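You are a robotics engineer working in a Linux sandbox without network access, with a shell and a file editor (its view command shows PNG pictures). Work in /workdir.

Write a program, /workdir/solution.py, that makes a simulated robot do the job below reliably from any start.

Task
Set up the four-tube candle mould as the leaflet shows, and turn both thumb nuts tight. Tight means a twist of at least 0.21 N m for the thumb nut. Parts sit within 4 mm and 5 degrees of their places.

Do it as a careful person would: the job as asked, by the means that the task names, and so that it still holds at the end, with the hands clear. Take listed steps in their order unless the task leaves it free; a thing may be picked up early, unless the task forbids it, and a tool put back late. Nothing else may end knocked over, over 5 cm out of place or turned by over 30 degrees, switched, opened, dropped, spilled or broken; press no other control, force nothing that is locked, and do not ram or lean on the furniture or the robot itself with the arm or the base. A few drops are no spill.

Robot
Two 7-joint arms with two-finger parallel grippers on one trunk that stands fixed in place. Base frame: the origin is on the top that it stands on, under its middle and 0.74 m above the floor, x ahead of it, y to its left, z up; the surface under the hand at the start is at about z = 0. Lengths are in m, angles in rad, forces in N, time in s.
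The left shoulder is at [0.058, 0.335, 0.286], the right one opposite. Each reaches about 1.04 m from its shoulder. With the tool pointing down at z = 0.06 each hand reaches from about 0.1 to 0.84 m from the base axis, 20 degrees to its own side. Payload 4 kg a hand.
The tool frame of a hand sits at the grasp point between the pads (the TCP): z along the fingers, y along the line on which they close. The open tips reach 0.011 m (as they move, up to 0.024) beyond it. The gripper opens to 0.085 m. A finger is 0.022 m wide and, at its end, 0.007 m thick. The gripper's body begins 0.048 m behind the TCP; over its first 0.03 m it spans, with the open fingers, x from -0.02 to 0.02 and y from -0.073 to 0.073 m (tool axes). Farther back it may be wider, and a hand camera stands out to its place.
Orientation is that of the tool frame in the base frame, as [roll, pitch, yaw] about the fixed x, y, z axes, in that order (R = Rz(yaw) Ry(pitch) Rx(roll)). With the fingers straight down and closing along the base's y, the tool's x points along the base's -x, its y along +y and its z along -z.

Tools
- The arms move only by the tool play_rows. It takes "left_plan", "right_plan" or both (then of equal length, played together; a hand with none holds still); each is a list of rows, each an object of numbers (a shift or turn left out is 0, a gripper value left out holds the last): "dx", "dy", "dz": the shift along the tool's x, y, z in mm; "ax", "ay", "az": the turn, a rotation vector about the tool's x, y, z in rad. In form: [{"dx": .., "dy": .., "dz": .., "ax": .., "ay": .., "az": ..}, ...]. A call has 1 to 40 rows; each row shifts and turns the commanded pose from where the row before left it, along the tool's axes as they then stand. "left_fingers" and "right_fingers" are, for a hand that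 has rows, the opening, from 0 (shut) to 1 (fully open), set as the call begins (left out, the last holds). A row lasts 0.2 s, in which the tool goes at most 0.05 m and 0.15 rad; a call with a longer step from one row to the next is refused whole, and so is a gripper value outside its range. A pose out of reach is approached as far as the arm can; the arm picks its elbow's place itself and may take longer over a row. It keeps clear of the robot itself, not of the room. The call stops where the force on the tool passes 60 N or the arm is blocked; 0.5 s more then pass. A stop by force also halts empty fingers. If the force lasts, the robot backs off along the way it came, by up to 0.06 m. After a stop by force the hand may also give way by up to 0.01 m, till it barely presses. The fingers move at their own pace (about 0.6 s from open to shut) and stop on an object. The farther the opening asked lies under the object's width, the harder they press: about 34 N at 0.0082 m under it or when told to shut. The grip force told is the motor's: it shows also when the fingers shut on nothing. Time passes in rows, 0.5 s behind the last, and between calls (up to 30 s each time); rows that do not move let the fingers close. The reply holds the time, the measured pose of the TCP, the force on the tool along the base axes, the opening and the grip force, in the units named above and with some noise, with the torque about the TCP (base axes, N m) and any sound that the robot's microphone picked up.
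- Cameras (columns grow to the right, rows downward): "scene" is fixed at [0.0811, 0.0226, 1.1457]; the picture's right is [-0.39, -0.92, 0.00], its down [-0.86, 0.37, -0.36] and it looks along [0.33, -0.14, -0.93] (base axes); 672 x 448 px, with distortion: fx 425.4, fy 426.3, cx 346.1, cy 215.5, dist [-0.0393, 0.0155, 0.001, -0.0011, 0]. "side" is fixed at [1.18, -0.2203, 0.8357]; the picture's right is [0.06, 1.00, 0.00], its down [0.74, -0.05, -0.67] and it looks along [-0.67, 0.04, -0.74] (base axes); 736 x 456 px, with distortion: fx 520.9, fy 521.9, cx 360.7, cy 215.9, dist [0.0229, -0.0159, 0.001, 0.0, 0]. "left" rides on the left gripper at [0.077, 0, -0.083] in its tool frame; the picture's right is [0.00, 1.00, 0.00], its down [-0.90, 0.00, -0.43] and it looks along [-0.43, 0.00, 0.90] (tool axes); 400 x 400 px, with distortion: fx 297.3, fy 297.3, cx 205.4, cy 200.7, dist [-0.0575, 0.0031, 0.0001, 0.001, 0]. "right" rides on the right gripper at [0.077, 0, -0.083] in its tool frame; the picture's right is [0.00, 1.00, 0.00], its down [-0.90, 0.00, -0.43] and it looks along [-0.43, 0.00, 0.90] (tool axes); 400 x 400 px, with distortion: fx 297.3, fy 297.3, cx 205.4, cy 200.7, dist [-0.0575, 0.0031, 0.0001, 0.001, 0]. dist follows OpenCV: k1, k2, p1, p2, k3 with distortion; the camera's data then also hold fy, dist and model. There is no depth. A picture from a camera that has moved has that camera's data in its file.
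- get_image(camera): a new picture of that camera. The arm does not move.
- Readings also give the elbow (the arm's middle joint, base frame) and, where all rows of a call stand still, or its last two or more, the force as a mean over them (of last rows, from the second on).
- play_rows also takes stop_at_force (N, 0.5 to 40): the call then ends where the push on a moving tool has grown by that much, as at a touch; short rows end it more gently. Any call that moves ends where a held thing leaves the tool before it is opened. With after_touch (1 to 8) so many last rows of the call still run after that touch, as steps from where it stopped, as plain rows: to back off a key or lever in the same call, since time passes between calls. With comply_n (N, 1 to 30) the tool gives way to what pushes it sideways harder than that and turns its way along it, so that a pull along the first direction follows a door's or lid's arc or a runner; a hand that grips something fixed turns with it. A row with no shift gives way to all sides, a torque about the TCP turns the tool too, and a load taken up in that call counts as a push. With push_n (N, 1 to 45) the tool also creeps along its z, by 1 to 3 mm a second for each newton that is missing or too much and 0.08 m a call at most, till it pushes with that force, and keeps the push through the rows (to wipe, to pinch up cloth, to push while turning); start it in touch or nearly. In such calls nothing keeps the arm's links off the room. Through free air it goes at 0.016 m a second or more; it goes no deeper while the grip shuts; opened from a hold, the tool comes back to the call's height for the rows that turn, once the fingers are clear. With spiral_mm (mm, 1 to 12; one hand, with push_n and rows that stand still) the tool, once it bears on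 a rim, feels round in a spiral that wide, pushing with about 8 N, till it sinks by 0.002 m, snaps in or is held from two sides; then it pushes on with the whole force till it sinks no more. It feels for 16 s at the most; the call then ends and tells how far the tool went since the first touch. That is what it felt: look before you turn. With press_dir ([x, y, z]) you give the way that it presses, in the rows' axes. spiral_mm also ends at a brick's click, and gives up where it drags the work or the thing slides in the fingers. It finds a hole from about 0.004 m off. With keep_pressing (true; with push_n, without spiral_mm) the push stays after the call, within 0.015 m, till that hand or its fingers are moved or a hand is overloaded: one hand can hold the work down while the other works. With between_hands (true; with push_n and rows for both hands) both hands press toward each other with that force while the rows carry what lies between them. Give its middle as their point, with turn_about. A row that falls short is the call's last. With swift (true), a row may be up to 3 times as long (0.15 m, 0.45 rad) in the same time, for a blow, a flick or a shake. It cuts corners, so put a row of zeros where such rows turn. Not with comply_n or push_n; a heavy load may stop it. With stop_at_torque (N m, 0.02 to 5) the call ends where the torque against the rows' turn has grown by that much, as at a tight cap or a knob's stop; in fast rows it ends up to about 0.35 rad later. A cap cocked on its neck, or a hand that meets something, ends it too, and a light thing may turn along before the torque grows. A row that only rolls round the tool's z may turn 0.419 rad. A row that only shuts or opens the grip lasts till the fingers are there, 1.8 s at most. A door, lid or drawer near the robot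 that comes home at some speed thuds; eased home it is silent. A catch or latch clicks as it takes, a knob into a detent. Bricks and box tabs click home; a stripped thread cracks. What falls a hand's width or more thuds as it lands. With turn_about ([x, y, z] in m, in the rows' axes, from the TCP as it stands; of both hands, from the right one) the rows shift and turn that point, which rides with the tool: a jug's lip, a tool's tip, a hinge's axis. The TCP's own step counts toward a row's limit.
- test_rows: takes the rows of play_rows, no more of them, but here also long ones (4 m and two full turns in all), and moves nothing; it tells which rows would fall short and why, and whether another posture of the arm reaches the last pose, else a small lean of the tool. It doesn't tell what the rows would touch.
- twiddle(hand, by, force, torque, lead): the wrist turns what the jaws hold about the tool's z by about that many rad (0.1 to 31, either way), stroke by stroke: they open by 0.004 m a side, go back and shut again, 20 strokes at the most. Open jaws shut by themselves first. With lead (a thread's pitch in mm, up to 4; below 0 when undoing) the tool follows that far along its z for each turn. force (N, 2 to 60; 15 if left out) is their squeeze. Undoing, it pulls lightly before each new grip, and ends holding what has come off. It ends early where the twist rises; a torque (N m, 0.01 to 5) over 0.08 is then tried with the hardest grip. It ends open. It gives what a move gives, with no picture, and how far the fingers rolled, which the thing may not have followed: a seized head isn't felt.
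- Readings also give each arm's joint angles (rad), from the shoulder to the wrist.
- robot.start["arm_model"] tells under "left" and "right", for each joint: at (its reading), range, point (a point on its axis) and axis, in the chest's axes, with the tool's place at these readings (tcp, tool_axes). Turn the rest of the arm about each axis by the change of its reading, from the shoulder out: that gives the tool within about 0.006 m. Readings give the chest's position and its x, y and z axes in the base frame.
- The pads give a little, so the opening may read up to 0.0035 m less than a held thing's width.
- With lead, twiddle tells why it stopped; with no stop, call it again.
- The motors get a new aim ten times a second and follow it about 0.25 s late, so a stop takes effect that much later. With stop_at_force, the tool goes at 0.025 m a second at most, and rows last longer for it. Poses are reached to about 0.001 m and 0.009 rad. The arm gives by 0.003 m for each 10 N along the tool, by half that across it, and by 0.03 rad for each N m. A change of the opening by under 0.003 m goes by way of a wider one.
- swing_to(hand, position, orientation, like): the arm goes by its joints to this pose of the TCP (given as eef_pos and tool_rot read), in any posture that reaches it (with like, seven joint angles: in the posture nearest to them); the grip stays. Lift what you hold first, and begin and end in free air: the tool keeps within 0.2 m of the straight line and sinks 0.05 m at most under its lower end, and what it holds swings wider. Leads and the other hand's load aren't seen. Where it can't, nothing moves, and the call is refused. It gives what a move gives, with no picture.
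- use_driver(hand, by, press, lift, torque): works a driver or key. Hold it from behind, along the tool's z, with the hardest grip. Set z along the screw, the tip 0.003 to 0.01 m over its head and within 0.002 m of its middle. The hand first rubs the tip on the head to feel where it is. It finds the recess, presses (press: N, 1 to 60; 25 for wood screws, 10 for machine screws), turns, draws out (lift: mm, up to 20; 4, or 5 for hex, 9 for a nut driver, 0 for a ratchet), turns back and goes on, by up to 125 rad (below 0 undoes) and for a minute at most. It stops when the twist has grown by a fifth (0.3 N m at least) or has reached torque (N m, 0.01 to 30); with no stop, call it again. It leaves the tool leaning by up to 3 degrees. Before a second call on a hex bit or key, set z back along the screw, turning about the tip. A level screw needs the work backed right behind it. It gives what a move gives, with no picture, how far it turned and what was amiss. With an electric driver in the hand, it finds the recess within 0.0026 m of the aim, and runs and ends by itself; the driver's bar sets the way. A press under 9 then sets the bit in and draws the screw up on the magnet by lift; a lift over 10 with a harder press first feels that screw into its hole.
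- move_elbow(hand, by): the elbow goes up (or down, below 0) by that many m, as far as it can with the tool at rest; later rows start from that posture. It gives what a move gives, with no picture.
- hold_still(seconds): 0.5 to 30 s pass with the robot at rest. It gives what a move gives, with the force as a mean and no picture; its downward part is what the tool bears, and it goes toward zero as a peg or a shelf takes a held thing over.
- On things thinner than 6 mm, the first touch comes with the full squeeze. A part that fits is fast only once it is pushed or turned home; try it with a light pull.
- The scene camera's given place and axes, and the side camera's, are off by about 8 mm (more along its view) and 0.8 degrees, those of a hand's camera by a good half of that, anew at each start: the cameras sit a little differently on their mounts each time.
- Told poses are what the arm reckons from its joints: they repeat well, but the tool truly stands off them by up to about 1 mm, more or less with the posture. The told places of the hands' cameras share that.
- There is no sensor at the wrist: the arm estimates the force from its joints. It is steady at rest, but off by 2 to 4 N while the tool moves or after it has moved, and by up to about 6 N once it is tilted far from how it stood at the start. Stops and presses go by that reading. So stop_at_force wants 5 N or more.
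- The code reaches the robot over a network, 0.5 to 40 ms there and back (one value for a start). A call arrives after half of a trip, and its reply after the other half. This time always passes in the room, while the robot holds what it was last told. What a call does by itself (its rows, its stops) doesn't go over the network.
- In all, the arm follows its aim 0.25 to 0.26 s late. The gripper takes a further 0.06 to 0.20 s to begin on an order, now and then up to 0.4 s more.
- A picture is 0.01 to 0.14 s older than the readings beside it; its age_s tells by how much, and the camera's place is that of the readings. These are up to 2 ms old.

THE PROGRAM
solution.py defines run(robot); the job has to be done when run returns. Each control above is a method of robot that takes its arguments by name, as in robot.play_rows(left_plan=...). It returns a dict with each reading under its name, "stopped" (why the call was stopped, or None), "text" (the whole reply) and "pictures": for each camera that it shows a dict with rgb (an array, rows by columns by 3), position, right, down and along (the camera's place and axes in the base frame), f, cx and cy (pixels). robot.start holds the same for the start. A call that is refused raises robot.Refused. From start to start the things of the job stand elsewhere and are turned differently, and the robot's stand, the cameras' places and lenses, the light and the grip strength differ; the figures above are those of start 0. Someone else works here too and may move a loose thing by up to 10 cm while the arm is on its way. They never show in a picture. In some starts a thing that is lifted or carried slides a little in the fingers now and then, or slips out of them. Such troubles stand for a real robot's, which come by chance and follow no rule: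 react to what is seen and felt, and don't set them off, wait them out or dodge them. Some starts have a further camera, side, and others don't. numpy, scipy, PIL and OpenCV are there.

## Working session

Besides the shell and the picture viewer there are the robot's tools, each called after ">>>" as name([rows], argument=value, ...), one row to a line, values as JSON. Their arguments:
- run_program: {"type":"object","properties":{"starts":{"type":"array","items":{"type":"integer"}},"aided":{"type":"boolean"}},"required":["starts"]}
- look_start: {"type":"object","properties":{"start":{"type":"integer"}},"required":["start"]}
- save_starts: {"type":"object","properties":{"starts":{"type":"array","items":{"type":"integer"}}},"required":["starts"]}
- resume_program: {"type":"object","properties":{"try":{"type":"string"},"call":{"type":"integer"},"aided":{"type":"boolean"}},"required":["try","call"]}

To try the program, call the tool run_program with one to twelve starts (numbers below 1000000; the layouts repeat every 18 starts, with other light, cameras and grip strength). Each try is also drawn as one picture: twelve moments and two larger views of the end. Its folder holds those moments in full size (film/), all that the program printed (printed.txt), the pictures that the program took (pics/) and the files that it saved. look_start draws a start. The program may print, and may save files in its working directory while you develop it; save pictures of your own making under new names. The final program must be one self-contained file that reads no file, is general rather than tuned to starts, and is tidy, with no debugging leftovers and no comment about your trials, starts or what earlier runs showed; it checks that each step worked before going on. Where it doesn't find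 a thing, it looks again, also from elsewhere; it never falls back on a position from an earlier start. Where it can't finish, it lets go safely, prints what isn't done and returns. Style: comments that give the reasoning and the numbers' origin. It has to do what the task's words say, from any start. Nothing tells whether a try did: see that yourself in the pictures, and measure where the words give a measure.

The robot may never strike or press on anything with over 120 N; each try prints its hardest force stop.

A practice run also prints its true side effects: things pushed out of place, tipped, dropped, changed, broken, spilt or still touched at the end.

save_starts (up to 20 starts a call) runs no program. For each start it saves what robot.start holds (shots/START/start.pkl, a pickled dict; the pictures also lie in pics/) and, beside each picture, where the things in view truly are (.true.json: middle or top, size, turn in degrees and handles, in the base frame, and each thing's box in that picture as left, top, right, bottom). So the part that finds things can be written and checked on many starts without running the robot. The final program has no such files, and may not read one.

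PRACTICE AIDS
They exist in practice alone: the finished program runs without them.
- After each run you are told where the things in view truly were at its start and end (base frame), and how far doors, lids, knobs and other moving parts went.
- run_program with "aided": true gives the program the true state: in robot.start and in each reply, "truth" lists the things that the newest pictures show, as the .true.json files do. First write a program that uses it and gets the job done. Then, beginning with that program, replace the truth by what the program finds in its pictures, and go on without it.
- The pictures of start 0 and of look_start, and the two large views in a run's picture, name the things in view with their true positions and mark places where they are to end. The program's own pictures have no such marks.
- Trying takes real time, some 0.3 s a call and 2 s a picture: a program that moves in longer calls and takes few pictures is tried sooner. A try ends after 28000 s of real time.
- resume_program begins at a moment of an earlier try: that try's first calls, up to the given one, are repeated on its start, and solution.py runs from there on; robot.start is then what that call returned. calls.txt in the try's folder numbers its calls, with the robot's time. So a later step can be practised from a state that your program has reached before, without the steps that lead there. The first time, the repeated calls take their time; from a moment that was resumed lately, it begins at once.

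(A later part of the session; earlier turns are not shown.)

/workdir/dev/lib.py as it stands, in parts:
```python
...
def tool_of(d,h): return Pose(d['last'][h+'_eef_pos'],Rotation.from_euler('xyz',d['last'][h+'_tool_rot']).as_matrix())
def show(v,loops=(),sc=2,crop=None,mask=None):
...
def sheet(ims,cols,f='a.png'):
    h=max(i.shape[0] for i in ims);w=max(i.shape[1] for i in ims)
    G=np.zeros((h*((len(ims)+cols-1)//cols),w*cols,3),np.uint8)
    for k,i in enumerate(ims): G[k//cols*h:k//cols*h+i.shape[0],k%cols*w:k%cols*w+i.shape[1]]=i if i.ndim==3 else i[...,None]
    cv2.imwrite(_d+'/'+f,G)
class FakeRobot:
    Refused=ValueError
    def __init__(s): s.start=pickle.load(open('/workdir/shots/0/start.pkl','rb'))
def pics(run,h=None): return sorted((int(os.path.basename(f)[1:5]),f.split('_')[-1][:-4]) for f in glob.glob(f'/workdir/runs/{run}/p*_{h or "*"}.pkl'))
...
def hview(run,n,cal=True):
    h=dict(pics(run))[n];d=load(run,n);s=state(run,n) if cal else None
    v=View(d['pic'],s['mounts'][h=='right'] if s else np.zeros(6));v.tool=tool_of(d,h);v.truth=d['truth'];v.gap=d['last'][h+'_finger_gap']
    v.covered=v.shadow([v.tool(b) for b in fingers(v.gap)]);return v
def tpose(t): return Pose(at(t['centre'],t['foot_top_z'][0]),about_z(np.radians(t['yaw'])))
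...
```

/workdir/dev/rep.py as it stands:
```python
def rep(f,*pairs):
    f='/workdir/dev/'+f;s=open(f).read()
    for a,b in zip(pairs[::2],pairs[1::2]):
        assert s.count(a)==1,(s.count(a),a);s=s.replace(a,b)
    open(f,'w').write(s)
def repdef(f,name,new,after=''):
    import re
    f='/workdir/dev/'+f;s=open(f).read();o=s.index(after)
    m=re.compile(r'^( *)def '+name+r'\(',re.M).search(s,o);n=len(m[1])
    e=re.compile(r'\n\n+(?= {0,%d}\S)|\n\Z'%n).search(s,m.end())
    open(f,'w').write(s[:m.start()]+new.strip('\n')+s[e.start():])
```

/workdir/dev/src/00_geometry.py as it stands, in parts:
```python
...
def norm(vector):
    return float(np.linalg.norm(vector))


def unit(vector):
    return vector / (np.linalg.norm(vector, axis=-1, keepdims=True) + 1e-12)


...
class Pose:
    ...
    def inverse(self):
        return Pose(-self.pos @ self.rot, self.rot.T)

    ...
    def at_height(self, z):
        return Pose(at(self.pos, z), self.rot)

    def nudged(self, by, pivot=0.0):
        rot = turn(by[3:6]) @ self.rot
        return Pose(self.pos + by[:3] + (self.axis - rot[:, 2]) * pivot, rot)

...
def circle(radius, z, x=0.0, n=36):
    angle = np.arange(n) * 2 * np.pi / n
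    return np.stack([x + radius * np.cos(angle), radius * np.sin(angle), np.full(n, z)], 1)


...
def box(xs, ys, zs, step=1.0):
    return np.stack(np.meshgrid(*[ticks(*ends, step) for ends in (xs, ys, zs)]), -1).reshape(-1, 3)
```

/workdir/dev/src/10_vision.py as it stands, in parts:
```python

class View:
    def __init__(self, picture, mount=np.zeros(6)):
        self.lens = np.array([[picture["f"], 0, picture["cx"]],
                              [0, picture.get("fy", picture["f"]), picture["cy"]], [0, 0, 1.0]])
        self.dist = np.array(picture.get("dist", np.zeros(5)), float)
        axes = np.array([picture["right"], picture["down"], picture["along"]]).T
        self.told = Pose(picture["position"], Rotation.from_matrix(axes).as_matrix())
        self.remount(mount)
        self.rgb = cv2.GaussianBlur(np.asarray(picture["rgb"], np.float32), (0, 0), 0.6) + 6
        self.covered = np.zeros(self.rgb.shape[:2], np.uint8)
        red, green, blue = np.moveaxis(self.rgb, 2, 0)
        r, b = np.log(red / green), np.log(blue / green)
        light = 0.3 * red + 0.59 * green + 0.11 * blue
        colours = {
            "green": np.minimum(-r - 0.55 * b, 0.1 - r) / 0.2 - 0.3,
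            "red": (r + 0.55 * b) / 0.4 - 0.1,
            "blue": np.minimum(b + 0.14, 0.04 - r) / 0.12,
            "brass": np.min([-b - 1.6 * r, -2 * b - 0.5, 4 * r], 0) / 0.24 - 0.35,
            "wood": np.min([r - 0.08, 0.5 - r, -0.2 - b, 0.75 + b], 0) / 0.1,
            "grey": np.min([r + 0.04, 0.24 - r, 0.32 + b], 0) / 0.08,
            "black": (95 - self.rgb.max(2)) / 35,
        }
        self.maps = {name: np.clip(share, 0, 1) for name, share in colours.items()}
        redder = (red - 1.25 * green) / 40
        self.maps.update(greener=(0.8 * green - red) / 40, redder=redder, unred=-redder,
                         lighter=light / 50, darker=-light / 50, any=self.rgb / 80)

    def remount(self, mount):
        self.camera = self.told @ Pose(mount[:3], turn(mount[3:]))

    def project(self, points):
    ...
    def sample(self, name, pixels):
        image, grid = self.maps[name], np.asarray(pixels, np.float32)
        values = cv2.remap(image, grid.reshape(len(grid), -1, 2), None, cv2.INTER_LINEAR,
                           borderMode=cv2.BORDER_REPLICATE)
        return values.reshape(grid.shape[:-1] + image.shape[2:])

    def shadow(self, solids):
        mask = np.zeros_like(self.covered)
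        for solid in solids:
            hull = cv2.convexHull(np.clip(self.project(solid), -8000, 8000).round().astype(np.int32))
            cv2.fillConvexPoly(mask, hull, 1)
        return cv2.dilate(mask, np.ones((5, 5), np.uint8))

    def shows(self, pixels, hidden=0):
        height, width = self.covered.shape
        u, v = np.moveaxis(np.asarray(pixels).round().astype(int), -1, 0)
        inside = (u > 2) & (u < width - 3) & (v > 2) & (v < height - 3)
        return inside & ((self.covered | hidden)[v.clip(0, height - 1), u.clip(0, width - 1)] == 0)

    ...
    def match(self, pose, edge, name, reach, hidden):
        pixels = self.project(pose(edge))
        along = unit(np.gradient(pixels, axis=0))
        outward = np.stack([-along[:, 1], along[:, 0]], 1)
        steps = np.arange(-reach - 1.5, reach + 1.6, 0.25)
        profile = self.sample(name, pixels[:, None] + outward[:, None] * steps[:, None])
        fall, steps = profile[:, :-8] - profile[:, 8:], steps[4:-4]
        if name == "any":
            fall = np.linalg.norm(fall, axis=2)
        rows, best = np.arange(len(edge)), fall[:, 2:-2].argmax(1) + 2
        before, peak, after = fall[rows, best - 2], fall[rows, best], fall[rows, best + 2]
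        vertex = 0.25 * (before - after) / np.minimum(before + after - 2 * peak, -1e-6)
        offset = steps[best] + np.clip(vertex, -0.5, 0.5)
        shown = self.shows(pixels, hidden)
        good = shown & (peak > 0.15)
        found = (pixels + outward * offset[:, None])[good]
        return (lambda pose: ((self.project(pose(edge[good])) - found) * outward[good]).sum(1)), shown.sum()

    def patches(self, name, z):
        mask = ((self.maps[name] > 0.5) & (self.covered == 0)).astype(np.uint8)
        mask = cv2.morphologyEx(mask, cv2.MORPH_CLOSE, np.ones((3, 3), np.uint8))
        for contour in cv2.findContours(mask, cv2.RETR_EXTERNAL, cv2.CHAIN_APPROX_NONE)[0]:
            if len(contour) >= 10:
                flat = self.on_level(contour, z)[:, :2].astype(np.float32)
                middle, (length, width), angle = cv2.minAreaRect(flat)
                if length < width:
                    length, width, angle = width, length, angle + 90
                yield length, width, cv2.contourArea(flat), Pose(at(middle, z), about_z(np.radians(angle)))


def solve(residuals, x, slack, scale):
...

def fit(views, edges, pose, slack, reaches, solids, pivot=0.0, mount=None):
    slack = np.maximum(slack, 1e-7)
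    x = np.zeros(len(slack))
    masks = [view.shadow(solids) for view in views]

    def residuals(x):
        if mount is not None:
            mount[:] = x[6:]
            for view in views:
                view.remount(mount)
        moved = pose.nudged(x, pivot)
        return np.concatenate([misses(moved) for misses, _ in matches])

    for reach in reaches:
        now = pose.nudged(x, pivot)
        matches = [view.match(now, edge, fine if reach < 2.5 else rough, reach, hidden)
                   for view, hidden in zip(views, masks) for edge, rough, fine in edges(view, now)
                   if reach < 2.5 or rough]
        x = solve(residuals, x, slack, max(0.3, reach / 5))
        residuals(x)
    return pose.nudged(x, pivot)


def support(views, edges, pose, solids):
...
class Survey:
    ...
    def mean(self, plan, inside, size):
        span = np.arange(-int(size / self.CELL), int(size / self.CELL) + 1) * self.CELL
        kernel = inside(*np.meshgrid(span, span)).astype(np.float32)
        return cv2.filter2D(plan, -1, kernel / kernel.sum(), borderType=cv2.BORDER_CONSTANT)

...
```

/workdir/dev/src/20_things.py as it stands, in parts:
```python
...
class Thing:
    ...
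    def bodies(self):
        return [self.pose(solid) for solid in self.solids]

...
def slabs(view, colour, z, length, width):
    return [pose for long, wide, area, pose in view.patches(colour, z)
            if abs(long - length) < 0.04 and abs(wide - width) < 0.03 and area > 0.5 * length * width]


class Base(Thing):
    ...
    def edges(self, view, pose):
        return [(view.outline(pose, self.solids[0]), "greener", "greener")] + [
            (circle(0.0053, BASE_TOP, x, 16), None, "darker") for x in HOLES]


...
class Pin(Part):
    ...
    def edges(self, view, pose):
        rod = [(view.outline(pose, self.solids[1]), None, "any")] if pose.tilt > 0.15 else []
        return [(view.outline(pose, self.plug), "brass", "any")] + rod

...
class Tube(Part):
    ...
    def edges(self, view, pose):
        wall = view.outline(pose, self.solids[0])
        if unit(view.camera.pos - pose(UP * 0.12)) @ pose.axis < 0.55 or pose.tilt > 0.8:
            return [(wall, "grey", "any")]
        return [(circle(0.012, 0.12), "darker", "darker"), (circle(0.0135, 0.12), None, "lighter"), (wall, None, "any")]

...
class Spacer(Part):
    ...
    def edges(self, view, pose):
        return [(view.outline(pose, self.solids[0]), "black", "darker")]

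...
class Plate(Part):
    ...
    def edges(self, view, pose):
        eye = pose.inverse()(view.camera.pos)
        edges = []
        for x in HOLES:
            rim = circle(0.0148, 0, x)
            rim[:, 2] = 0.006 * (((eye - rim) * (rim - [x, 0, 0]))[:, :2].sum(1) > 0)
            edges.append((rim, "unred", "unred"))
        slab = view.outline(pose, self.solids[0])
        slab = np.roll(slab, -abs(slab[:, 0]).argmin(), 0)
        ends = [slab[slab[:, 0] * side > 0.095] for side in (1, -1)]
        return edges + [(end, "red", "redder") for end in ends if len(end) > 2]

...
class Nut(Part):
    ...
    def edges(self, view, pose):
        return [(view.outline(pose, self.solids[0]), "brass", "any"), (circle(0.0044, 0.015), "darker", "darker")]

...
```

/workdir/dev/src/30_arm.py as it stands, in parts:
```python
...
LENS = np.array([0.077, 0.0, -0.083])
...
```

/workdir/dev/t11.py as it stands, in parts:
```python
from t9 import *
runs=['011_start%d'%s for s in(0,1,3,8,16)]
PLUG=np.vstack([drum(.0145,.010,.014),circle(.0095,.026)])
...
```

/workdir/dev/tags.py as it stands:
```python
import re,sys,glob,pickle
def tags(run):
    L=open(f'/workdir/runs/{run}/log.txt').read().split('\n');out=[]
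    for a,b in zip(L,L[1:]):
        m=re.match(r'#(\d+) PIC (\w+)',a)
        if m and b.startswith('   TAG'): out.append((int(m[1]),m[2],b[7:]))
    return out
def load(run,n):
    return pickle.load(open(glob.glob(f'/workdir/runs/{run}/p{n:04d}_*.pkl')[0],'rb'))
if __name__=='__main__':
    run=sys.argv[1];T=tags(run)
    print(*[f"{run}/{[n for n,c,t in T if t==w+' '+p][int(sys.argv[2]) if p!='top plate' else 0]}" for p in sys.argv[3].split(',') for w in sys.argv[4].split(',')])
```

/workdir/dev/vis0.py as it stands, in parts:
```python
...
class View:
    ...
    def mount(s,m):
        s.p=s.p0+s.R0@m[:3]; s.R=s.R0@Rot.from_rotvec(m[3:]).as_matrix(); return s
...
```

View /workdir/dev/a.png

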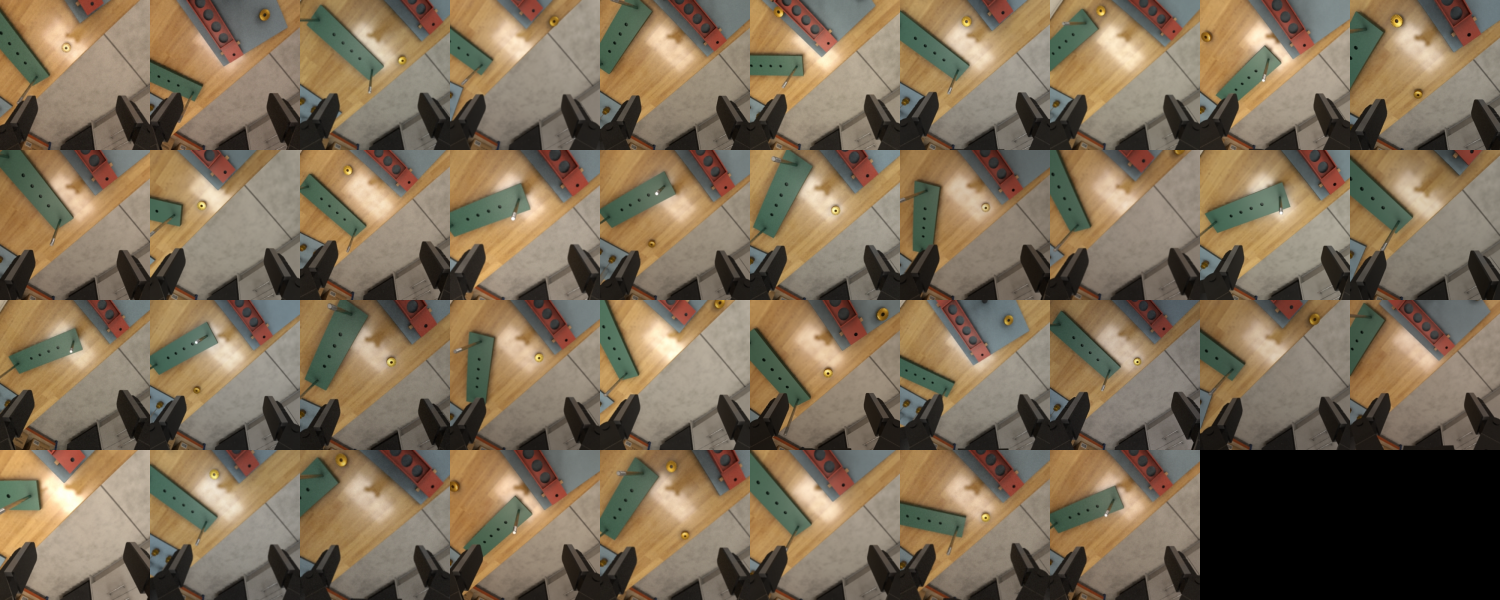

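```bash
cd /workdir/dev && python3 - <<'E'
from rep import *
repdef('src/10_vision.py','__init__','''
    def __init__(self, picture, mount=np.zeros(6)):
        self.lens = np.array([[picture["f"], 0, picture["cx"]],
                              [0, picture.get("fy", picture["f"]), picture["cy"]], [0, 0, 1.0]])
        self.dist = np.array(picture.get("dist", np.zeros(5)), float)
        axes = np.array([picture["right"], picture["down"], picture["along"]]).T
        self.told = Pose(picture["position"], Rotation.from_matrix(axes).as_matrix())
        self.remount(mount)
        self.rgb = balanced(picture["rgb"])
        self.covered = np.zeros(self.rgb.shape[:2], np.uint8)
        red, green, blue = np.moveaxis(self.rgb, 2, 0)
        r, b = np.log(red / green), np.log(blue / green)
        colours = {
            "green": np.minimum(-r - 0.55 * b, 0.1 - r) / 0.2 - 0.3,
            "red": (r + 0.55 * b) / 0.4 - 0.1,
            "blue": np.minimum(b + 0.14, 0.04 - r) / 0.12,
            "brass": np.min([-b - 1.6 * r, -2 * b - 0.5, 4 * r], 0) / 0.24 - 0.35,
            "wood": np.min([r - 0.08, 0.5 - r, -0.2 - b, 0.75 + b], 0) / 0.1,
            "grey": np.min([r + 0.04, 0.24 - r, 0.32 + b], 0) / 0.08,
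            "black": (100 - self.rgb.max(2)) / 35,
        }
        self.maps = {name: np.clip(share, 0, 1) for name, share in colours.items()}
        light = (self.rgb / 135) ** GAMMA * (135 / GAMMA)
        red, green, blue = np.moveaxis(light, 2, 0)
        redder = (red - 1.27 ** GAMMA * green) / 40
        self.maps.update(greener=(0.8 ** GAMMA * green - red) / 40, redder=redder, unred=-redder,
                         lighter=green / 50, darker=-green / 50, any=light / 80)
''')
rep('src/10_vision.py','''class View:''','''GAMMA = 1.0
WOOD = np.array([172, 135, 87], np.float32)


def balanced(rgb):
    rgb = cv2.GaussianBlur(np.asarray(rgb, np.float32), (0, 0), 0.6) + 6
    pixels = rgb[::3, ::3].reshape(-1, 3)
    red, green, blue = np.log(pixels / WOOD).T
    wood = pixels[(abs(red - green) < 0.14) & (abs(blue - green) < 0.15) & (abs(green) < 0.6)]
    return rgb * WOOD / np.median(wood, 0) if len(wood) > 0.03 * len(pixels) else rgb


class View:''','''    def patches(self''','''    def agreement(self, points, name, shifts, hidden):
        along = unit(np.gradient(self.project(points), axis=0))
        outward = along[:, ::-1] * [-1, 1]
        pixels = self.project(points + shifts[:, None])
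        across, beside = [self.sample(name, pixels - way) - self.sample(name, pixels + way) for way in (outward, along)]
        if name == "any":
            across, beside = np.linalg.norm(across, axis=2), np.linalg.norm(beside, axis=2)
        score = (across * abs(across) - beside ** 2) / (across ** 2 + beside ** 2 + FAINT ** 2)
        shown = self.shows(pixels, hidden)
        return np.array([(np.maximum(score, -0.3) * shown).sum(1), shown.sum(1)])

    def patches(self''','WOOD = np','FAINT = 0.12\nWOOD = np','peak > 0.15','peak > FAINT')
repdef('src/10_vision.py','fit','''
def fit(views, edges, pose, slack, reaches, solids, pivot=0.0, mount=None):
    slack = np.maximum([*slack, BLEED], 1e-7)
    x = np.zeros(len(slack))
    masks = [view.shadow(solids) for view in views]

    def residuals(x):
        if mount is not None:
            mount[:] = x[6:12]
            for view in views:
                view.remount(mount)
        moved = pose.nudged(x, pivot)
        return np.concatenate([misses(moved) for misses in matches]) + x[-1]

    for reach in reaches:
        now = pose.nudged(x, pivot)
        matches = [view.match(now, edge, name, reach, hidden)
                   for view, hidden in zip(views, masks) for edge, name in edges(view, now)]
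        x = solve(residuals, x, slack, max(0.3, reach / 5))
        residuals(x)
    fit.x = x
    return pose.nudged(x, pivot)
''')
repdef('src/10_vision.py','support','''
def support(views, edges, pose, solids, shifts=np.zeros((1, 3))):
    sums = {}
    for view in views:
        hidden = view.shadow(solids)
        for edge, name in edges(view, pose):
            agreement = view.agreement(pose(edge), name, shifts, hidden)
            for key in (view, name):
                sums[key] = sums.get(key, 0) + agreement
    scores = np.array([np.maximum(total, 0) / np.maximum(count, 8) for total, count in sums.values()])
    return np.sqrt(scores.min(0) * scores.mean(0))
''')
rep('src/10_vision.py','FAINT = 0.12','BLEED = 0.0\nFAINT = 0.12','return (lambda pose: ((self.project(pose(edge[good])) - found) * outward[good]).sum(1)), shown.sum()','return lambda pose: ((self.project(pose(edge[good])) - found) * outward[good]).sum(1)',
'''        shown = self.shows(pixels, hidden)
        good = shown & (peak''','''        good = self.shows(pixels, hidden) & (peak''')
rep('src/20_things.py','"greener", "greener")] + [','"greener")] + [','x, 16), None, "darker")','x, 16), "darker")','(rim, "unred", "unred")','(rim, "unred")','(end, "red", "redder")','(end, "redder")',
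'[1]), None, "any")]','[1]), "any")]','self.plug), "brass", "any")','self.plug), "any")','(wall, "grey", "any")','(wall, "any")',
'[(circle(0.012, 0.12), "darker", "darker"), (circle(0.0135, 0.12), None, "lighter"), (wall, None, "any")]','[(circle(0.012, 0.12), "darker")]',
'"black", "darker")]','"darker")]','"brass", "any"), (circle(0.0044, 0.015), "darker", "darker")','"any"), (circle(0.0044, 0.015), "darker")')
E
cat > t16.py <<'E'
import lib
from lib import *
sets=[('015_start%d'%s,h) for s in(0,10,122) for h in('left','right')]+[('014_start103','left'),('014_start103','right')]
for run,h in sets:
  for G,B in((1,0),(1,1),(2.2,0),(2.2,1)):
    lib.GAMMA=G;lib.BLEED=B
    V=[hview(run,n,False) for n,_ in pics(run,h)[:5]]
    b=Base(slabs(V[0],'green',.017,.28,.08)[0].at_height(0));m=np.zeros(6);S=b.bodies()[1:]
    p=fit(V,b.edges,b.pose,[0.01, 0.01, 0, 0, 0, 0.05] + [0.005] * 3 + [0.01] * 3,(18, 12, 8, 5, 5, 3, 3, 2, 1.5),S,mount=m);x=fit.x[-1]
    print(run[9:],h[0],G,B,np.round(m*1e3,1),round(x,2),support(V,b.edges,p,S),np.array([fit([v],b.edges,p,[.01,.01,0,0,0,.05],(2,1.5),S).pos-p.pos for v in V]).std(0)[:2]*1e3)
E
OMP_NUM_THREADS=1 python3 t16.py
```

```text
0 l 1 0 [  1.6  -0.9  -1.1 -11.3  -2.3   4.6] -0.0 [0.93] [0.22 0.16]
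0 l 1 1 [  1.7  -0.8  -0.3 -10.9  -2.4   4.5] -0.16 [0.93] [0.15 0.13]
0 l 2.2 0 [  1.9  -1.    0.7 -11.5  -2.5   4.1] 0.0 [0.9] [0.15 0.08]
0 l 2.2 1 [  1.8  -1.1   0.1 -11.6  -2.5   4.2] 0.14 [0.9] [0.12 0.08]
0 r 1 0 [ 1.1  0.6 -1.9 -4.2  6.2  2.9] -0.0 [0.95] [0.09 0.12]
0 r 1 1 [ 1.   0.5 -1.4 -4.5  6.6  3. ] -0.14 [0.95] [0.08 0.08]
0 r 2.2 0 [ 1.6  0.9 -0.8 -3.4  5.3  3.6] 0.0 [0.92] [0.06 0.07]
0 r 2.2 1 [ 1.6  0.9 -1.3 -3.4  5.1  3.3] 0.16 [0.92] [0.03 0.04]
10 l 1 0 [  4.9  -6.4   4.2 -10.1 -10.8  -5.1] -0.0 [0.94] [0.24 0.24]
10 l 1 1 [  5.   -6.4   4.7 -10.1 -11.   -5.2] -0.09 [0.94] [0.19 0.2 ]
10 l 2.2 0 [  5.2  -6.5   6.  -10.4 -11.2  -5.1] 0.0 [0.9] [0.18 0.19]
10 l 2.2 1 [  5.2  -6.6   5.2 -10.6 -11.4  -5.2] 0.16 [0.9] [0.19 0.18]
10 r 1 0 [ 3.7  6.9  5.6  0.1 -7.7 -4.7] -0.0 [0.95] [0.19 0.2 ]
10 r 1 1 [ 3.5  6.8  6.3 -0.  -7.3 -4.4] -0.2 [0.95] [0.17 0.18]
10 r 2.2 0 [ 3.8  7.1  6.7  0.9 -7.8 -3.5] 0.0 [0.91] [0.13 0.12]
10 r 2.2 1 [ 3.9  7.1  6.3  0.8 -8.  -3.9] 0.14 [0.91] [0.13 0.12]
122 l 1 0 [ 3.5 -0.6 -3.5  1.7 -5.4 -2.7] -0.0 [0.95] [0.11 0.24]
122 l 1 1 [ 3.6 -0.7 -3.3  1.6 -5.4 -2.3] -0.06 [0.95] [0.11 0.22]
122 l 2.2 0 [ 3.5 -0.6 -2.3  1.9 -4.9 -1. ] 0.0 [0.91] [0.17 0.21]
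122 l 2.2 1 [ 3.5 -0.5 -3.   2.3 -5.1 -1.8] 0.21 [0.91] [0.14 0.22]
122 r 1 0 [-0.8  5.6  5.1  2.1 -1.  -5.2] -0.0 [0.91] [0.16 0.22]
122 r 1 1 [-0.8  5.6  6.   2.2 -0.8 -4.7] -0.18 [0.91] [0.13 0.35]
122 r 2.2 0 [-1.   5.3  7.3  1.6 -0.3 -4.2] 0.0 [0.84] [0.17 0.3 ]
122 r 2.2 1 [-0.9  5.3  6.5  1.4 -0.5 -4. ] 0.15 [0.84] [0.17 0.27]
103 l 1 0 [-6.7 -0.9 -1.9 -3.4 -1.2 -6.7] -0.0 [0.95] [0.05 0.19]
103 l 1 1 [-6.6 -0.9 -1.7 -3.3 -1.4 -6.4] -0.05 [0.95] [0.06 0.17]
103 l 2.2 0 [-6.3 -0.7 -0.7 -2.6 -1.9 -4.5] 0.0 [0.91] [0.11 0.16]
103 l 2.2 1 [-6.6 -0.8 -1.5 -2.8 -1.4 -5.8] 0.21 [0.91] [0.08 0.15]
103 r 1 0 [ 2.  -1.8 -4.5 -4.4 -0.6 -2.9] -0.0 [0.95] [0.12 0.17]
103 r 1 1 [ 2.2 -1.8 -4.2 -4.3 -0.9 -2.8] -0.08 [0.95] [0.13 0.15]
103 r 2.2 0 [ 2.4 -2.  -3.2 -4.9 -1.3 -3.4] 0.0 [0.91] [0.04 0.1 ]
103 r 2.2 1 [ 2.2 -2.  -3.9 -4.8 -1.  -3.3] 0.17 [0.91] [0.08 0.13]
```

```bash
cd /workdir/dev && sed -i 's/^GAMMA = 1.0/GAMMA = 1.5/; s/^BLEED = 0.0/BLEED = 0.1/' src/10_vision.py && cat > t17.py <<'E'
from lib import *
ims=[]
for run,h,k in(('015_start0','right',1),('015_start0','left',1)):
    v=hview(run,pics(run,h)[k][0]);g=v.gap/2;print(v.gap)
    for s in(-1,1):
        P=box((-.011,.011),(g,g+.007),(.011-.0375,.011),.002)*[1,s,1]
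        e=(abs(abs(P[:,0])-.011)<1e-6).astype(int)+(abs(abs(abs(P[:,1])-g-.0035)-.0035)<1e-6)+(abs(abs(P[:,2]-.011+.01875)-.01875)<1e-6)
        v.rgb=(v.rgb/255)**.7*255 if s<0 else v.rgb
        ims.append(show(v,[v.tool(P[e>=2])],3,(v.project(v.tool([0,s*.048,-.008])),60)))
sheet(ims,4)
E
OMP_NUM_THREADS=1 python3 t17.py
```

```text
0.0851
0.0851
```

View /workdir/dev/a.png

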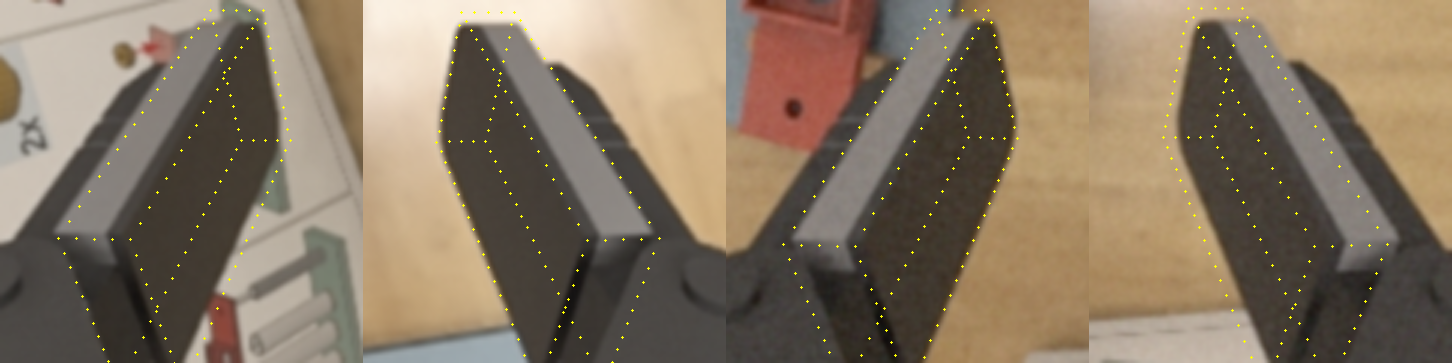

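```bash
cd /workdir/dev && cat > t18.py <<'E'
from lib import *
from scipy.optimize import least_squares
sets=[('015_start%d'%s,h) for s in(0,10,122) for h in('left','right')]+[('014_start103','left'),('014_start103','right')]+[('011_start%d'%s,'right') for s in(0,1,3,8,16,7,10,14)]
def pads(g,hx,dy,tip):
    z=np.linspace(tip-.024,tip-.002,8);x=np.linspace(-.008,.008,8)
    P=np.array([(-hx,g+dy,k) for k in z]+[(k,g+dy,tip) for k in x]+[(hx,g+dy,k) for k in z[::-1]])
    return [e for Q in(P,(P*[1,-1,1])[::-1]) for e in np.split(Q,3)]
S0=np.array([.0105,.0006,.011]);C=[];I=Pose(np.zeros(3))
for run,h in sets:
    V=[hview(run,n,False) for n,_ in pics(run,h)[:5]]
    b=Base(slabs(V[0],'green',.017,.28,.08)[0].at_height(0));m=np.zeros(6);S=b.bodies()[1:]
    p=fit(V,b.edges,b.pose,[0.01, 0.01, 0, 0, 0, 0.05] + [0.005] * 3 + [0.01] * 3,(18, 12, 8, 5, 5, 3, 3, 2, 1.5,1.5,1.5),S,mount=m)
    MB=[v.match(p,e,n,1.5,v.shadow(S)) for v in V for e,n in b.edges(v,p)];g=.0425
    MF=[]
    for v in V:
        for k,e in enumerate(pads(g,*S0)):
            px=v.project(v.tool(e));al=unit(np.gradient(px,axis=0));o=al[:,::-1]*[-1,1];st=np.arange(-10,10.1,.1)
            pr=v.sample('darker',px[:,None]+o[:,None]*st[:,None]);f=cv2.GaussianBlur(pr[:,:-20]-pr[:,20:],(31,1),5);off=st[10:-10][f.argmax(1)];ok=f.max(1)>.2
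            MF.append((v,k,ok,(px+o*off[:,None])[ok],o[ok]))
    C.append((V,p,m,MB,MF))
def res(c,x,s):
    V,p,m,MB,MF=c
    for v in V:v.remount(m+x[3:])
    q=p.nudged(np.array([x[0],x[1],0,0,0,x[2]]));P=pads(.0425,*s)
    return np.concatenate([f(q) for f in MB]+[((v.project(v.tool(P[k][ok]))-u)*o).sum(1) for v,k,ok,u,o in MF])
R=[]
for c,n in zip(C,sets):
    r=least_squares(lambda x:res(c,x[:9],S0+x[9:]),np.zeros(12),loss='cauchy',f_scale=.5,x_scale=1e-3);R.append((S0+r.x[9:])*1e3);print(n,R[-1],r.x[3:9]*1e3,sum(m[2].sum() for m in c[4]))
R=np.array(R);s=np.median(R,0)/1e3;print(R.mean(0),s*1e3,R.std(0))
for c in C:
    r=least_squares(lambda x:res(c,x,s),np.zeros(9),loss='cauchy',f_scale=.5,x_scale=1e-3);print(r.x[3:]*1e3,np.median(abs(r.fun[-150:])).round(2),np.median(abs(r.fun[:-250])).round(2))
E
OMP_NUM_THREADS=1 python3 t18.py
```

```text
('015_start0', 'left') [ 9.87 -2.74  8.41] [-0.08  0.03 -0.11  0.04  0.18 -0.14] 32
('015_start0', 'right') [10.22 -3.01 10.95] [-0.1  -0.03 -0.01 -0.07  0.25 -0.05] 39
('015_start10', 'left') [8.59 0.69 6.7 ] [ 0.09 -0.    0.17 -0.04 -0.2  -0.12] 24
('015_start10', 'right') [10.7  -2.33  8.64] [-0.32 -0.03 -0.12 -0.07  0.78 -0.01] 26
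('015_start122', 'left') [11.12 -2.1  12.71] [-0.17 -0.07  0.21 -0.14  0.44  0.36] 36
('015_start122', 'right') [ 9.2  -2.18  9.36] [-0.03  0.11 -0.16  0.26  0.07 -0.3 ] 27
('014_start103', 'left') [ 9.07 -1.98 12.86] [-0.16  0.07  0.24  0.26  0.45  0.47] 57
('014_start103', 'right') [ 9.96 -1.71 16.38] [-0.95 -0.03  0.16 -0.12  2.45  0.29] 45
('011_start0', 'right') [ 9.41 -2.65 11.73] [-0.   -0.07  0.23 -0.14 -0.02  0.11] 36
('011_start1', 'right') [18.37 -2.84 -0.76] [-0.32 -0.02 -0.12 -0.26 -2.03 32.4 ] 40
('011_start3', 'right') [10.73 -2.7   9.35] [ 0.06 -0.05  0.29 -0.05 -0.32  1.86] 31
('011_start8', 'right') [ 9.93 -1.78 -2.05] [-0.24  0.    0.15  0.06  0.59  1.19] 37
('011_start16', 'right') [10.22 -2.67  9.51] [-0.08 -0.04  0.21 -0.04 -0.02  2.08] 34
('011_start7', 'right') [11.44 -2.41  8.42] [-0.26 -0.05  0.3  -0.05  0.75  0.17] 39
('011_start10', 'right') [10.55 -2.69 11.73] [-0.05 -0.07  0.24 -0.11 -0.06  1.5 ] 16
('011_start14', 'right') [ 9.85 -2.37 11.72] [-0.01  0.02  0.11  0.08 -0.38  3.9 ] 26
[10.58 -2.22  9.1 ] [10.09 -2.39  9.43] [2.14 0.84 4.56]
[-0.04 -0.53 -0.17 -1.35  0.1   0.03] 0.16 0.15
[-0.66 -0.27 -0.02 -0.69  1.57  0.13] 0.16 0.1
[-0.33  0.05  0.21  0.09  0.9  -0.03] 0.17 0.17
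[ 0.02 -0.04 -0.13 -0.11 -0.07 -0.13] 0.18 0.12
[-0.28 -0.27  0.2  -0.68  0.71  0.44] 0.21 0.12
[-0.45 -0.02 -0.17 -0.09  1.19 -0.12] 0.13 0.17
[ 1.08  0.2   0.09  0.5  -2.65 -0.07] 0.14 0.13
[-0.09  0.16  0.16  0.4   0.27  0.  ] 0.19 0.15
[  0.1    0.11   0.25   0.47   0.8  -10.42] 0.11 0.1
[  0.15   0.1   -0.09   0.29   0.73 -12.77] 0.2 0.13
[-0.03 -0.21  0.27 -0.55  0.56 -4.23] 0.17 0.12
[-0.28  0.1   0.18  0.34  0.59  2.64] 0.24 0.14
[-0.08 -0.3   0.11 -0.78 -0.19  3.09] 0.09 0.13
[ 0.12  0.01  0.35  0.16  0.35 -6.29] 0.16 0.16
[-0.06 -0.27  0.21 -0.72 -0.52  5.38] 0.11 0.12
[ 0.07  0.    0.08  0.04 -0.61  4.09] 0.14 0.15
```

```bash
cd /workdir/dev && sed -i 's/for Q in(P,(P\*\[1,-1,1\])\[::-1\])/for Q in(P[::-1],P*[1,-1,1])/' t18.py && OMP_NUM_THREADS=1 python3 t18.py
```

```text
('015_start0', 'left') [12.43  1.04 12.96] [-0.24 -0.07 -0.09 -0.22  0.61 -0.33] 239
('015_start0', 'right') [12.41  1.   13.16] [ 0.78  0.26 -0.04  0.64 -1.89 -0.33] 240
('015_start10', 'left') [12.77  2.22 15.8 ] [-3.5  -0.44  0.12 -1.25  9.33  1.09] 197
('015_start10', 'right') [12.07  0.22 11.31] [-0.12 -0.04 -0.14 -0.15  0.28 -0.67] 233
('015_start122', 'left') [12.52  1.24 13.75] [ 0.14 -0.06  0.18 -0.14 -0.29  0.22] 238
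('015_start122', 'right') [12.25  1.2  12.66] [ 0.25  0.02 -0.22  0.05 -0.68 -0.25] 238
('014_start103', 'left') [12.43  1.38 14.59] [-0.11 -0.04  0.21 -0.04  0.3   0.24] 235
('014_start103', 'right') [12.55  1.05 14.07] [-0.55 -0.03  0.14 -0.1   1.44  0.24] 238
('011_start0', 'right') [12.36  0.88 13.03] [-0.04 -0.13  0.23 -0.26  0.66 -5.68] 240
('011_start1', 'right') [12.32  0.63 11.99] [  0.54   0.07  -0.12   0.33   0.96 -26.68] 228
('011_start3', 'right') [12.21  0.58 12.17] [ 0.52 -0.07  0.28 -0.11 -0.5  -8.19] 237
('011_start8', 'right') [12.39  0.88 12.74] [-0.04 -0.02  0.13  0.05 -0.28  4.5 ] 238
('011_start16', 'right') [12.26  1.08 13.19] [ 0.44 -0.11  0.21 -0.31 -0.91 -3.03] 239
('011_start7', 'right') [12.19  0.45 11.9 ] [-0.2  -0.1   0.29 -0.18  0.79 -1.6 ] 179
('011_start10', 'right') [12.02  0.31 11.51] [ 0.55 -0.13  0.24 -0.32 -1.9   3.72] 183
('011_start14', 'right') [12.37  0.89 12.38] [ 0.47 -0.07  0.08 -0.15 -1.07 -2.95] 188
[12.35  0.94 12.95] [12.36  0.95 12.85] [0.18 0.46 1.14]
[-0.25  0.09  0.01  0.18  0.65 -0.46] 0.6 0.14
[ 0.77  0.45 -0.12  1.14 -1.87 -0.42] 0.28 0.11
[-3.55  2.31  0.47  5.89  9.5   0.26] 0.53 0.19
[-0.   -1.44 -0.45 -3.95 -0.06 -0.8 ] 0.24 0.15
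[ 0.09  0.64  0.22  1.69 -0.17  0.03] 0.55 0.12
[ 0.23  0.09  0.3   0.25 -0.48 -0.65] 0.52 0.16
[-0.16  0.9   0.16  2.35  0.43 -0.13] 0.87 0.12
[-0.54  0.62 -0.33  1.5   1.29  0.42] 0.39 0.16
[ 0.   -0.16  0.04 -0.42  0.52 -5.36] 0.29 0.11
[  0.54  -0.68  -0.2   -1.73   1.05 -26.68] 0.28 0.16
[ 0.46 -0.83  0.06 -2.37 -0.25 -8.55] 0.39 0.14
[-0.06 -0.14  0.09 -0.26 -0.21  4.37] 0.4 0.15
[ 0.49  0.09  0.21  0.24 -1.11 -2.2 ] 0.48 0.12
[-0.19 -1.04 -0.   -2.72  0.75 -1.69] 0.24 0.17
[ 0.74 -1.44 -0.03 -4.29 -2.66  5.11] 0.39 0.13
[ 0.49 -0.28  0.25 -0.64 -1.13 -2.73] 0.54 0.15
```

```bash
cd /workdir/dev && python3 - <<'E'
from rep import *
rep('t18.py','[(-hx,g+dy,k) for k in z]+[(k,g+dy,tip) for k in x]+[(hx,g+dy,k) for k in z[::-1]]','[(-.011,g+dy,k) for k in z]+[(k,g+dy,tip) for k in x]+[(.011,g+hx,k) for k in z[::-1]]','S0=np.array([.0105,.0006,.011])','S0=np.array([.001,.0003,.011])',
'v.remount(m+x[3:])','v.remount(m+x[3:9])','[x[0],x[1],0,','[x[0],x[1],x[9],','x[:9],S0+x[9:]),np.zeros(12)','x[:10]*([1]*9+[0]),S0+x[10:]),np.zeros(13)','S0+r.x[9:]','S0+r.x[10:]','np.zeros(9)','np.zeros(10)',"print(n,R[-1],r.x[3:9]*1e3,sum(m[2].sum() for m in c[4]))","")
E
OMP_NUM_THREADS=1 python3 t18.py
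```

```text
[ 1.84  0.28 11.53] [ 1.85  0.28 11.4 ] [0.57 0.39 1.  ]
[-0.24  0.07  0.03  0.14  0.61 -0.28 -0.05] 0.62 0.14
[ 0.72  0.43 -0.17  1.08 -1.69 -0.78  0.21] 0.26 0.11
[-3.62  2.36  0.29  5.95  9.77 -0.63  0.29] 0.48 0.19
[-0.11 -1.43 -0.58 -3.94  0.34 -1.25  0.37] 0.23 0.14
[ 0.02  0.68  0.1   1.76  0.09 -0.54  0.26] 0.58 0.12
[ 0.29  0.11  0.48  0.39 -0.83  0.4  -0.52] 0.41 0.16
[-0.08  1.43 -0.12  3.65  0.49 -1.68  0.62] 0.84 0.11
[-0.7   0.66 -0.6   1.56  1.98 -1.43  0.81] 0.33 0.14
[-0.02 -0.19  0.04 -0.49  0.6  -5.47  0.08] 0.28 0.1
[  0.46  -0.73  -0.23  -1.85   1.28 -26.94   0.23] 0.29 0.16
[ 0.42 -0.86  0.1  -2.47 -0.11 -8.83 -0.12] 0.37 0.14
[-0.05 -0.2   0.07 -0.44 -0.21  4.24  0.02] 0.3 0.15
[ 0.45  0.21  0.14  0.57 -0.93 -2.64  0.16] 0.5 0.13
[-0.15 -0.93 -0.1  -2.5   0.53 -0.93  0.22] 0.24 0.17
[ 0.63 -1.36 -0.01 -4.02 -2.2   3.67 -0.  ] 0.42 0.13
[ 0.51 -0.28  0.23 -0.64 -1.22 -2.39 -0.09] 0.53 0.14
```

```bash
cd /workdir/dev && sed -i "s/loss='cauchy',f_scale=.5/loss='soft_l1',f_scale=.7/" t18.py && cat >> t18.py <<'E'
    P=pads(.0425,*s);res(c,r.x,s);print('      ',np.array([np.median(np.concatenate([((v.project(v.tool(P[k][ok]))-u)*o).sum(1) for v,k,ok,u,o in c[4] if k==j])) for j in range(6)]))
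E
OMP_NUM_THREADS=1 python3 t18.py | paste - - | cut -c1-200
```

```text
[ 1.88  0.3  11.52] [ 1.87  0.27 11.42] [0.53 0.36 0.93]	[-0.26 -0.11  0.08 -0.27  0.63  0.41 -0.17] 0.58 0.14
       [-0.06  0.17  0.01  0.41 -0.12 -0.29]	[ 0.73  0.38 -0.14  0.94 -1.73 -0.71  0.17] 0.25 0.11
       [ 0.02  0.07 -0.13 -0.01  0.03  0.12]	[-3.59  2.34  0.33  5.91  9.56  0.2   0.25] 0.54 0.22
       [ 1.66  0.07  0.2   0.03 -0.01 -0.39]	[-0.09 -1.39 -0.53 -3.82  0.3  -1.33  0.29] 0.31 0.14
       [ 0.17  0.21 -0.04 -0.16 -0.13  0.22]	[ 0.02  0.54  0.12  1.46 -0.01 -0.34  0.19] 0.58 0.12
       [-0.24 -0.14 -0.11  0.1  -0.05 -0.08]	[ 0.41 -0.04  0.46  0.07 -1.25  1.23 -0.68] 0.55 0.17
       [ 0.03  0.4   0.48  0.16 -0.17 -0.12]	[ 0.01  1.06 -0.09  2.72  0.18 -1.23  0.48] 0.87 0.11
       [-0.45 -0.22  0.42  0.17 -0.07 -0.43]	[-0.71  0.57 -0.64  1.37  1.98 -1.13  0.8 ] 0.35 0.15
       [-0.04 -0.13 -0.   -0.06 -0.02 -0.28]	[-0.11 -0.24  0.04 -0.62  0.9  -6.17  0.07] 0.29 0.1
       [ 0.03 -0.09 -0.01  0.05 -0.13  0.07]	[  0.47  -0.72  -0.18  -1.79   1.28 -26.79   0.22] 0.31 0.16
       [ 0.07  0.15  0.01 -0.01  0.15  0.36]	[ 0.48 -0.86  0.07 -2.43 -0.32 -8.18 -0.11] 0.36 0.14
       [ 0.26 -0.18  0.03 -0.02  0.09  0.19]	[ 0.03 -0.26  0.09 -0.53 -0.52  5.11  0.01] 0.31 0.15
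       [ 0.17 -0.01  0.1  -0.08 -0.02 -0.01]	[ 0.45  0.21  0.13  0.64 -0.99 -2.44  0.21] 0.55 0.14
       [ 0.05 -0.16 -0.07 -0.02  0.19  0.13]	[-0.12 -0.98 -0.08 -2.57  0.44 -0.82  0.17] 0.27 0.17
       [-0.11  0.09 -0.01 -0.13  0.02  0.03]	[ 0.75 -1.46  0.01 -4.32 -2.66  5.   -0.05] 0.45 0.13
       [ 0.12 -0.    0.18  0.14  0.11  0.45]	[ 0.44 -0.44  0.31 -0.94 -0.88 -3.32 -0.17] 0.62 0.15
       [-0.04 -0.    0.01  0.04  0.03  0.01]	
```

```bash
cd /workdir/dev && python3 - <<'E'
from rep import *
rep('lib.py',"    v.covered=v.shadow([v.tool(b)","    v.told=v.tool@CAM;v.remount(s['mounts'][h=='right'] if s else np.zeros(6))\n    v.covered=v.shadow([v.tool(b)","class FakeRobot","CAM=Pose(LENS,Rotation.from_matrix(np.array([[0,1,0],[-.903,0,-.429],[-.429,0,.903]]).T).as_matrix())\nclass FakeRobot")
E
OMP_NUM_THREADS=1 python3 t18.py | grep -v '^   ' | cut -c1-200; python3 - <<'E'
from lib import *
np.set_printoptions(precision=4)
for n,h in pics('015_start10','left')[:5]:
    d=load('015_start10',n);v=View(d['pic']);r=tool_of(d,h).inverse()@v.told;print(r.pos,r.rot[:,2],v.told.pos-tool_of(d,h)(LENS))
E
```

```text
[ 1.78  0.24 11.34] [ 1.79  0.25 11.27] [0.39 0.29 0.73]
[-0.05 -0.23 -0.25 -0.65  0.24 -1.27  0.25] 0.14 0.17
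[ 1.12  0.45 -0.24  1.06 -2.63 -1.52  0.32] 0.09 0.12
[-2.41  1.78  0.55  4.45  6.45 -0.13  0.23] 0.11 0.18
[ 0.55 -1.22 -0.41 -3.36 -1.33 -1.12  0.24] 0.08 0.14
[-1.42  0.13  0.19  0.48  3.48  1.05  0.02] 0.15 0.15
[ 1.3  -0.2   0.23 -0.28 -3.64  1.2  -0.59] 0.11 0.18
[ 0.2  -0.02  0.4   0.01 -0.39 -0.46  0.2 ] 0.1 0.14
[ 0.42 -0.61 -0.6  -1.53 -0.91 -1.44  0.68] 0.08 0.15
[-0.64  0.78  0.04  2.32  2.53 -8.79  0.11] 0.09 0.14
[ -1.37   0.22  -0.21   0.6    6.35 -32.5   -0.11] 0.13 0.17
[ 0.29  0.52  0.16  1.57 -1.05  2.54  0.24] 0.09 0.14
[-1.17 -1.14 -0.14 -2.87  2.95  4.61  0.46] 0.07 0.18
[-0.79  0.27  0.01  0.96  2.13  0.62  0.47] 0.1 0.14
[-0.59 -0.22  0.02 -0.54  1.95 -2.08  0.21] 0.13 0.17
[  0.18   0.12   0.02   0.38   1.12 -13.35  -0.14] 0.09 0.16
[-0.7  -1.16  0.13 -2.96  2.4  -2.    0.1 ] 0.06 0.2
[ 0.0762  0.0001 -0.0831] [-0.4278  0.0004  0.9039] [-0.0006  0.0005 -0.0002]
[ 0.0766 -0.0004 -0.0829] [-0.4297  0.0015  0.903 ] [-0.0005  0.0001 -0.0002]
[ 0.0762 -0.0002 -0.0829] [-0.4281 -0.0014  0.9037] [-0.0004  0.0007 -0.0001]
[ 0.0764  0.0005 -0.083 ] [-0.4293 -0.0018  0.9032] [-0.0002  0.0008 -0.0001]
[ 0.0763 -0.0003 -0.0829] [-0.4292  0.0014  0.9032] [-0.0004  0.0006 -0.0004]
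```

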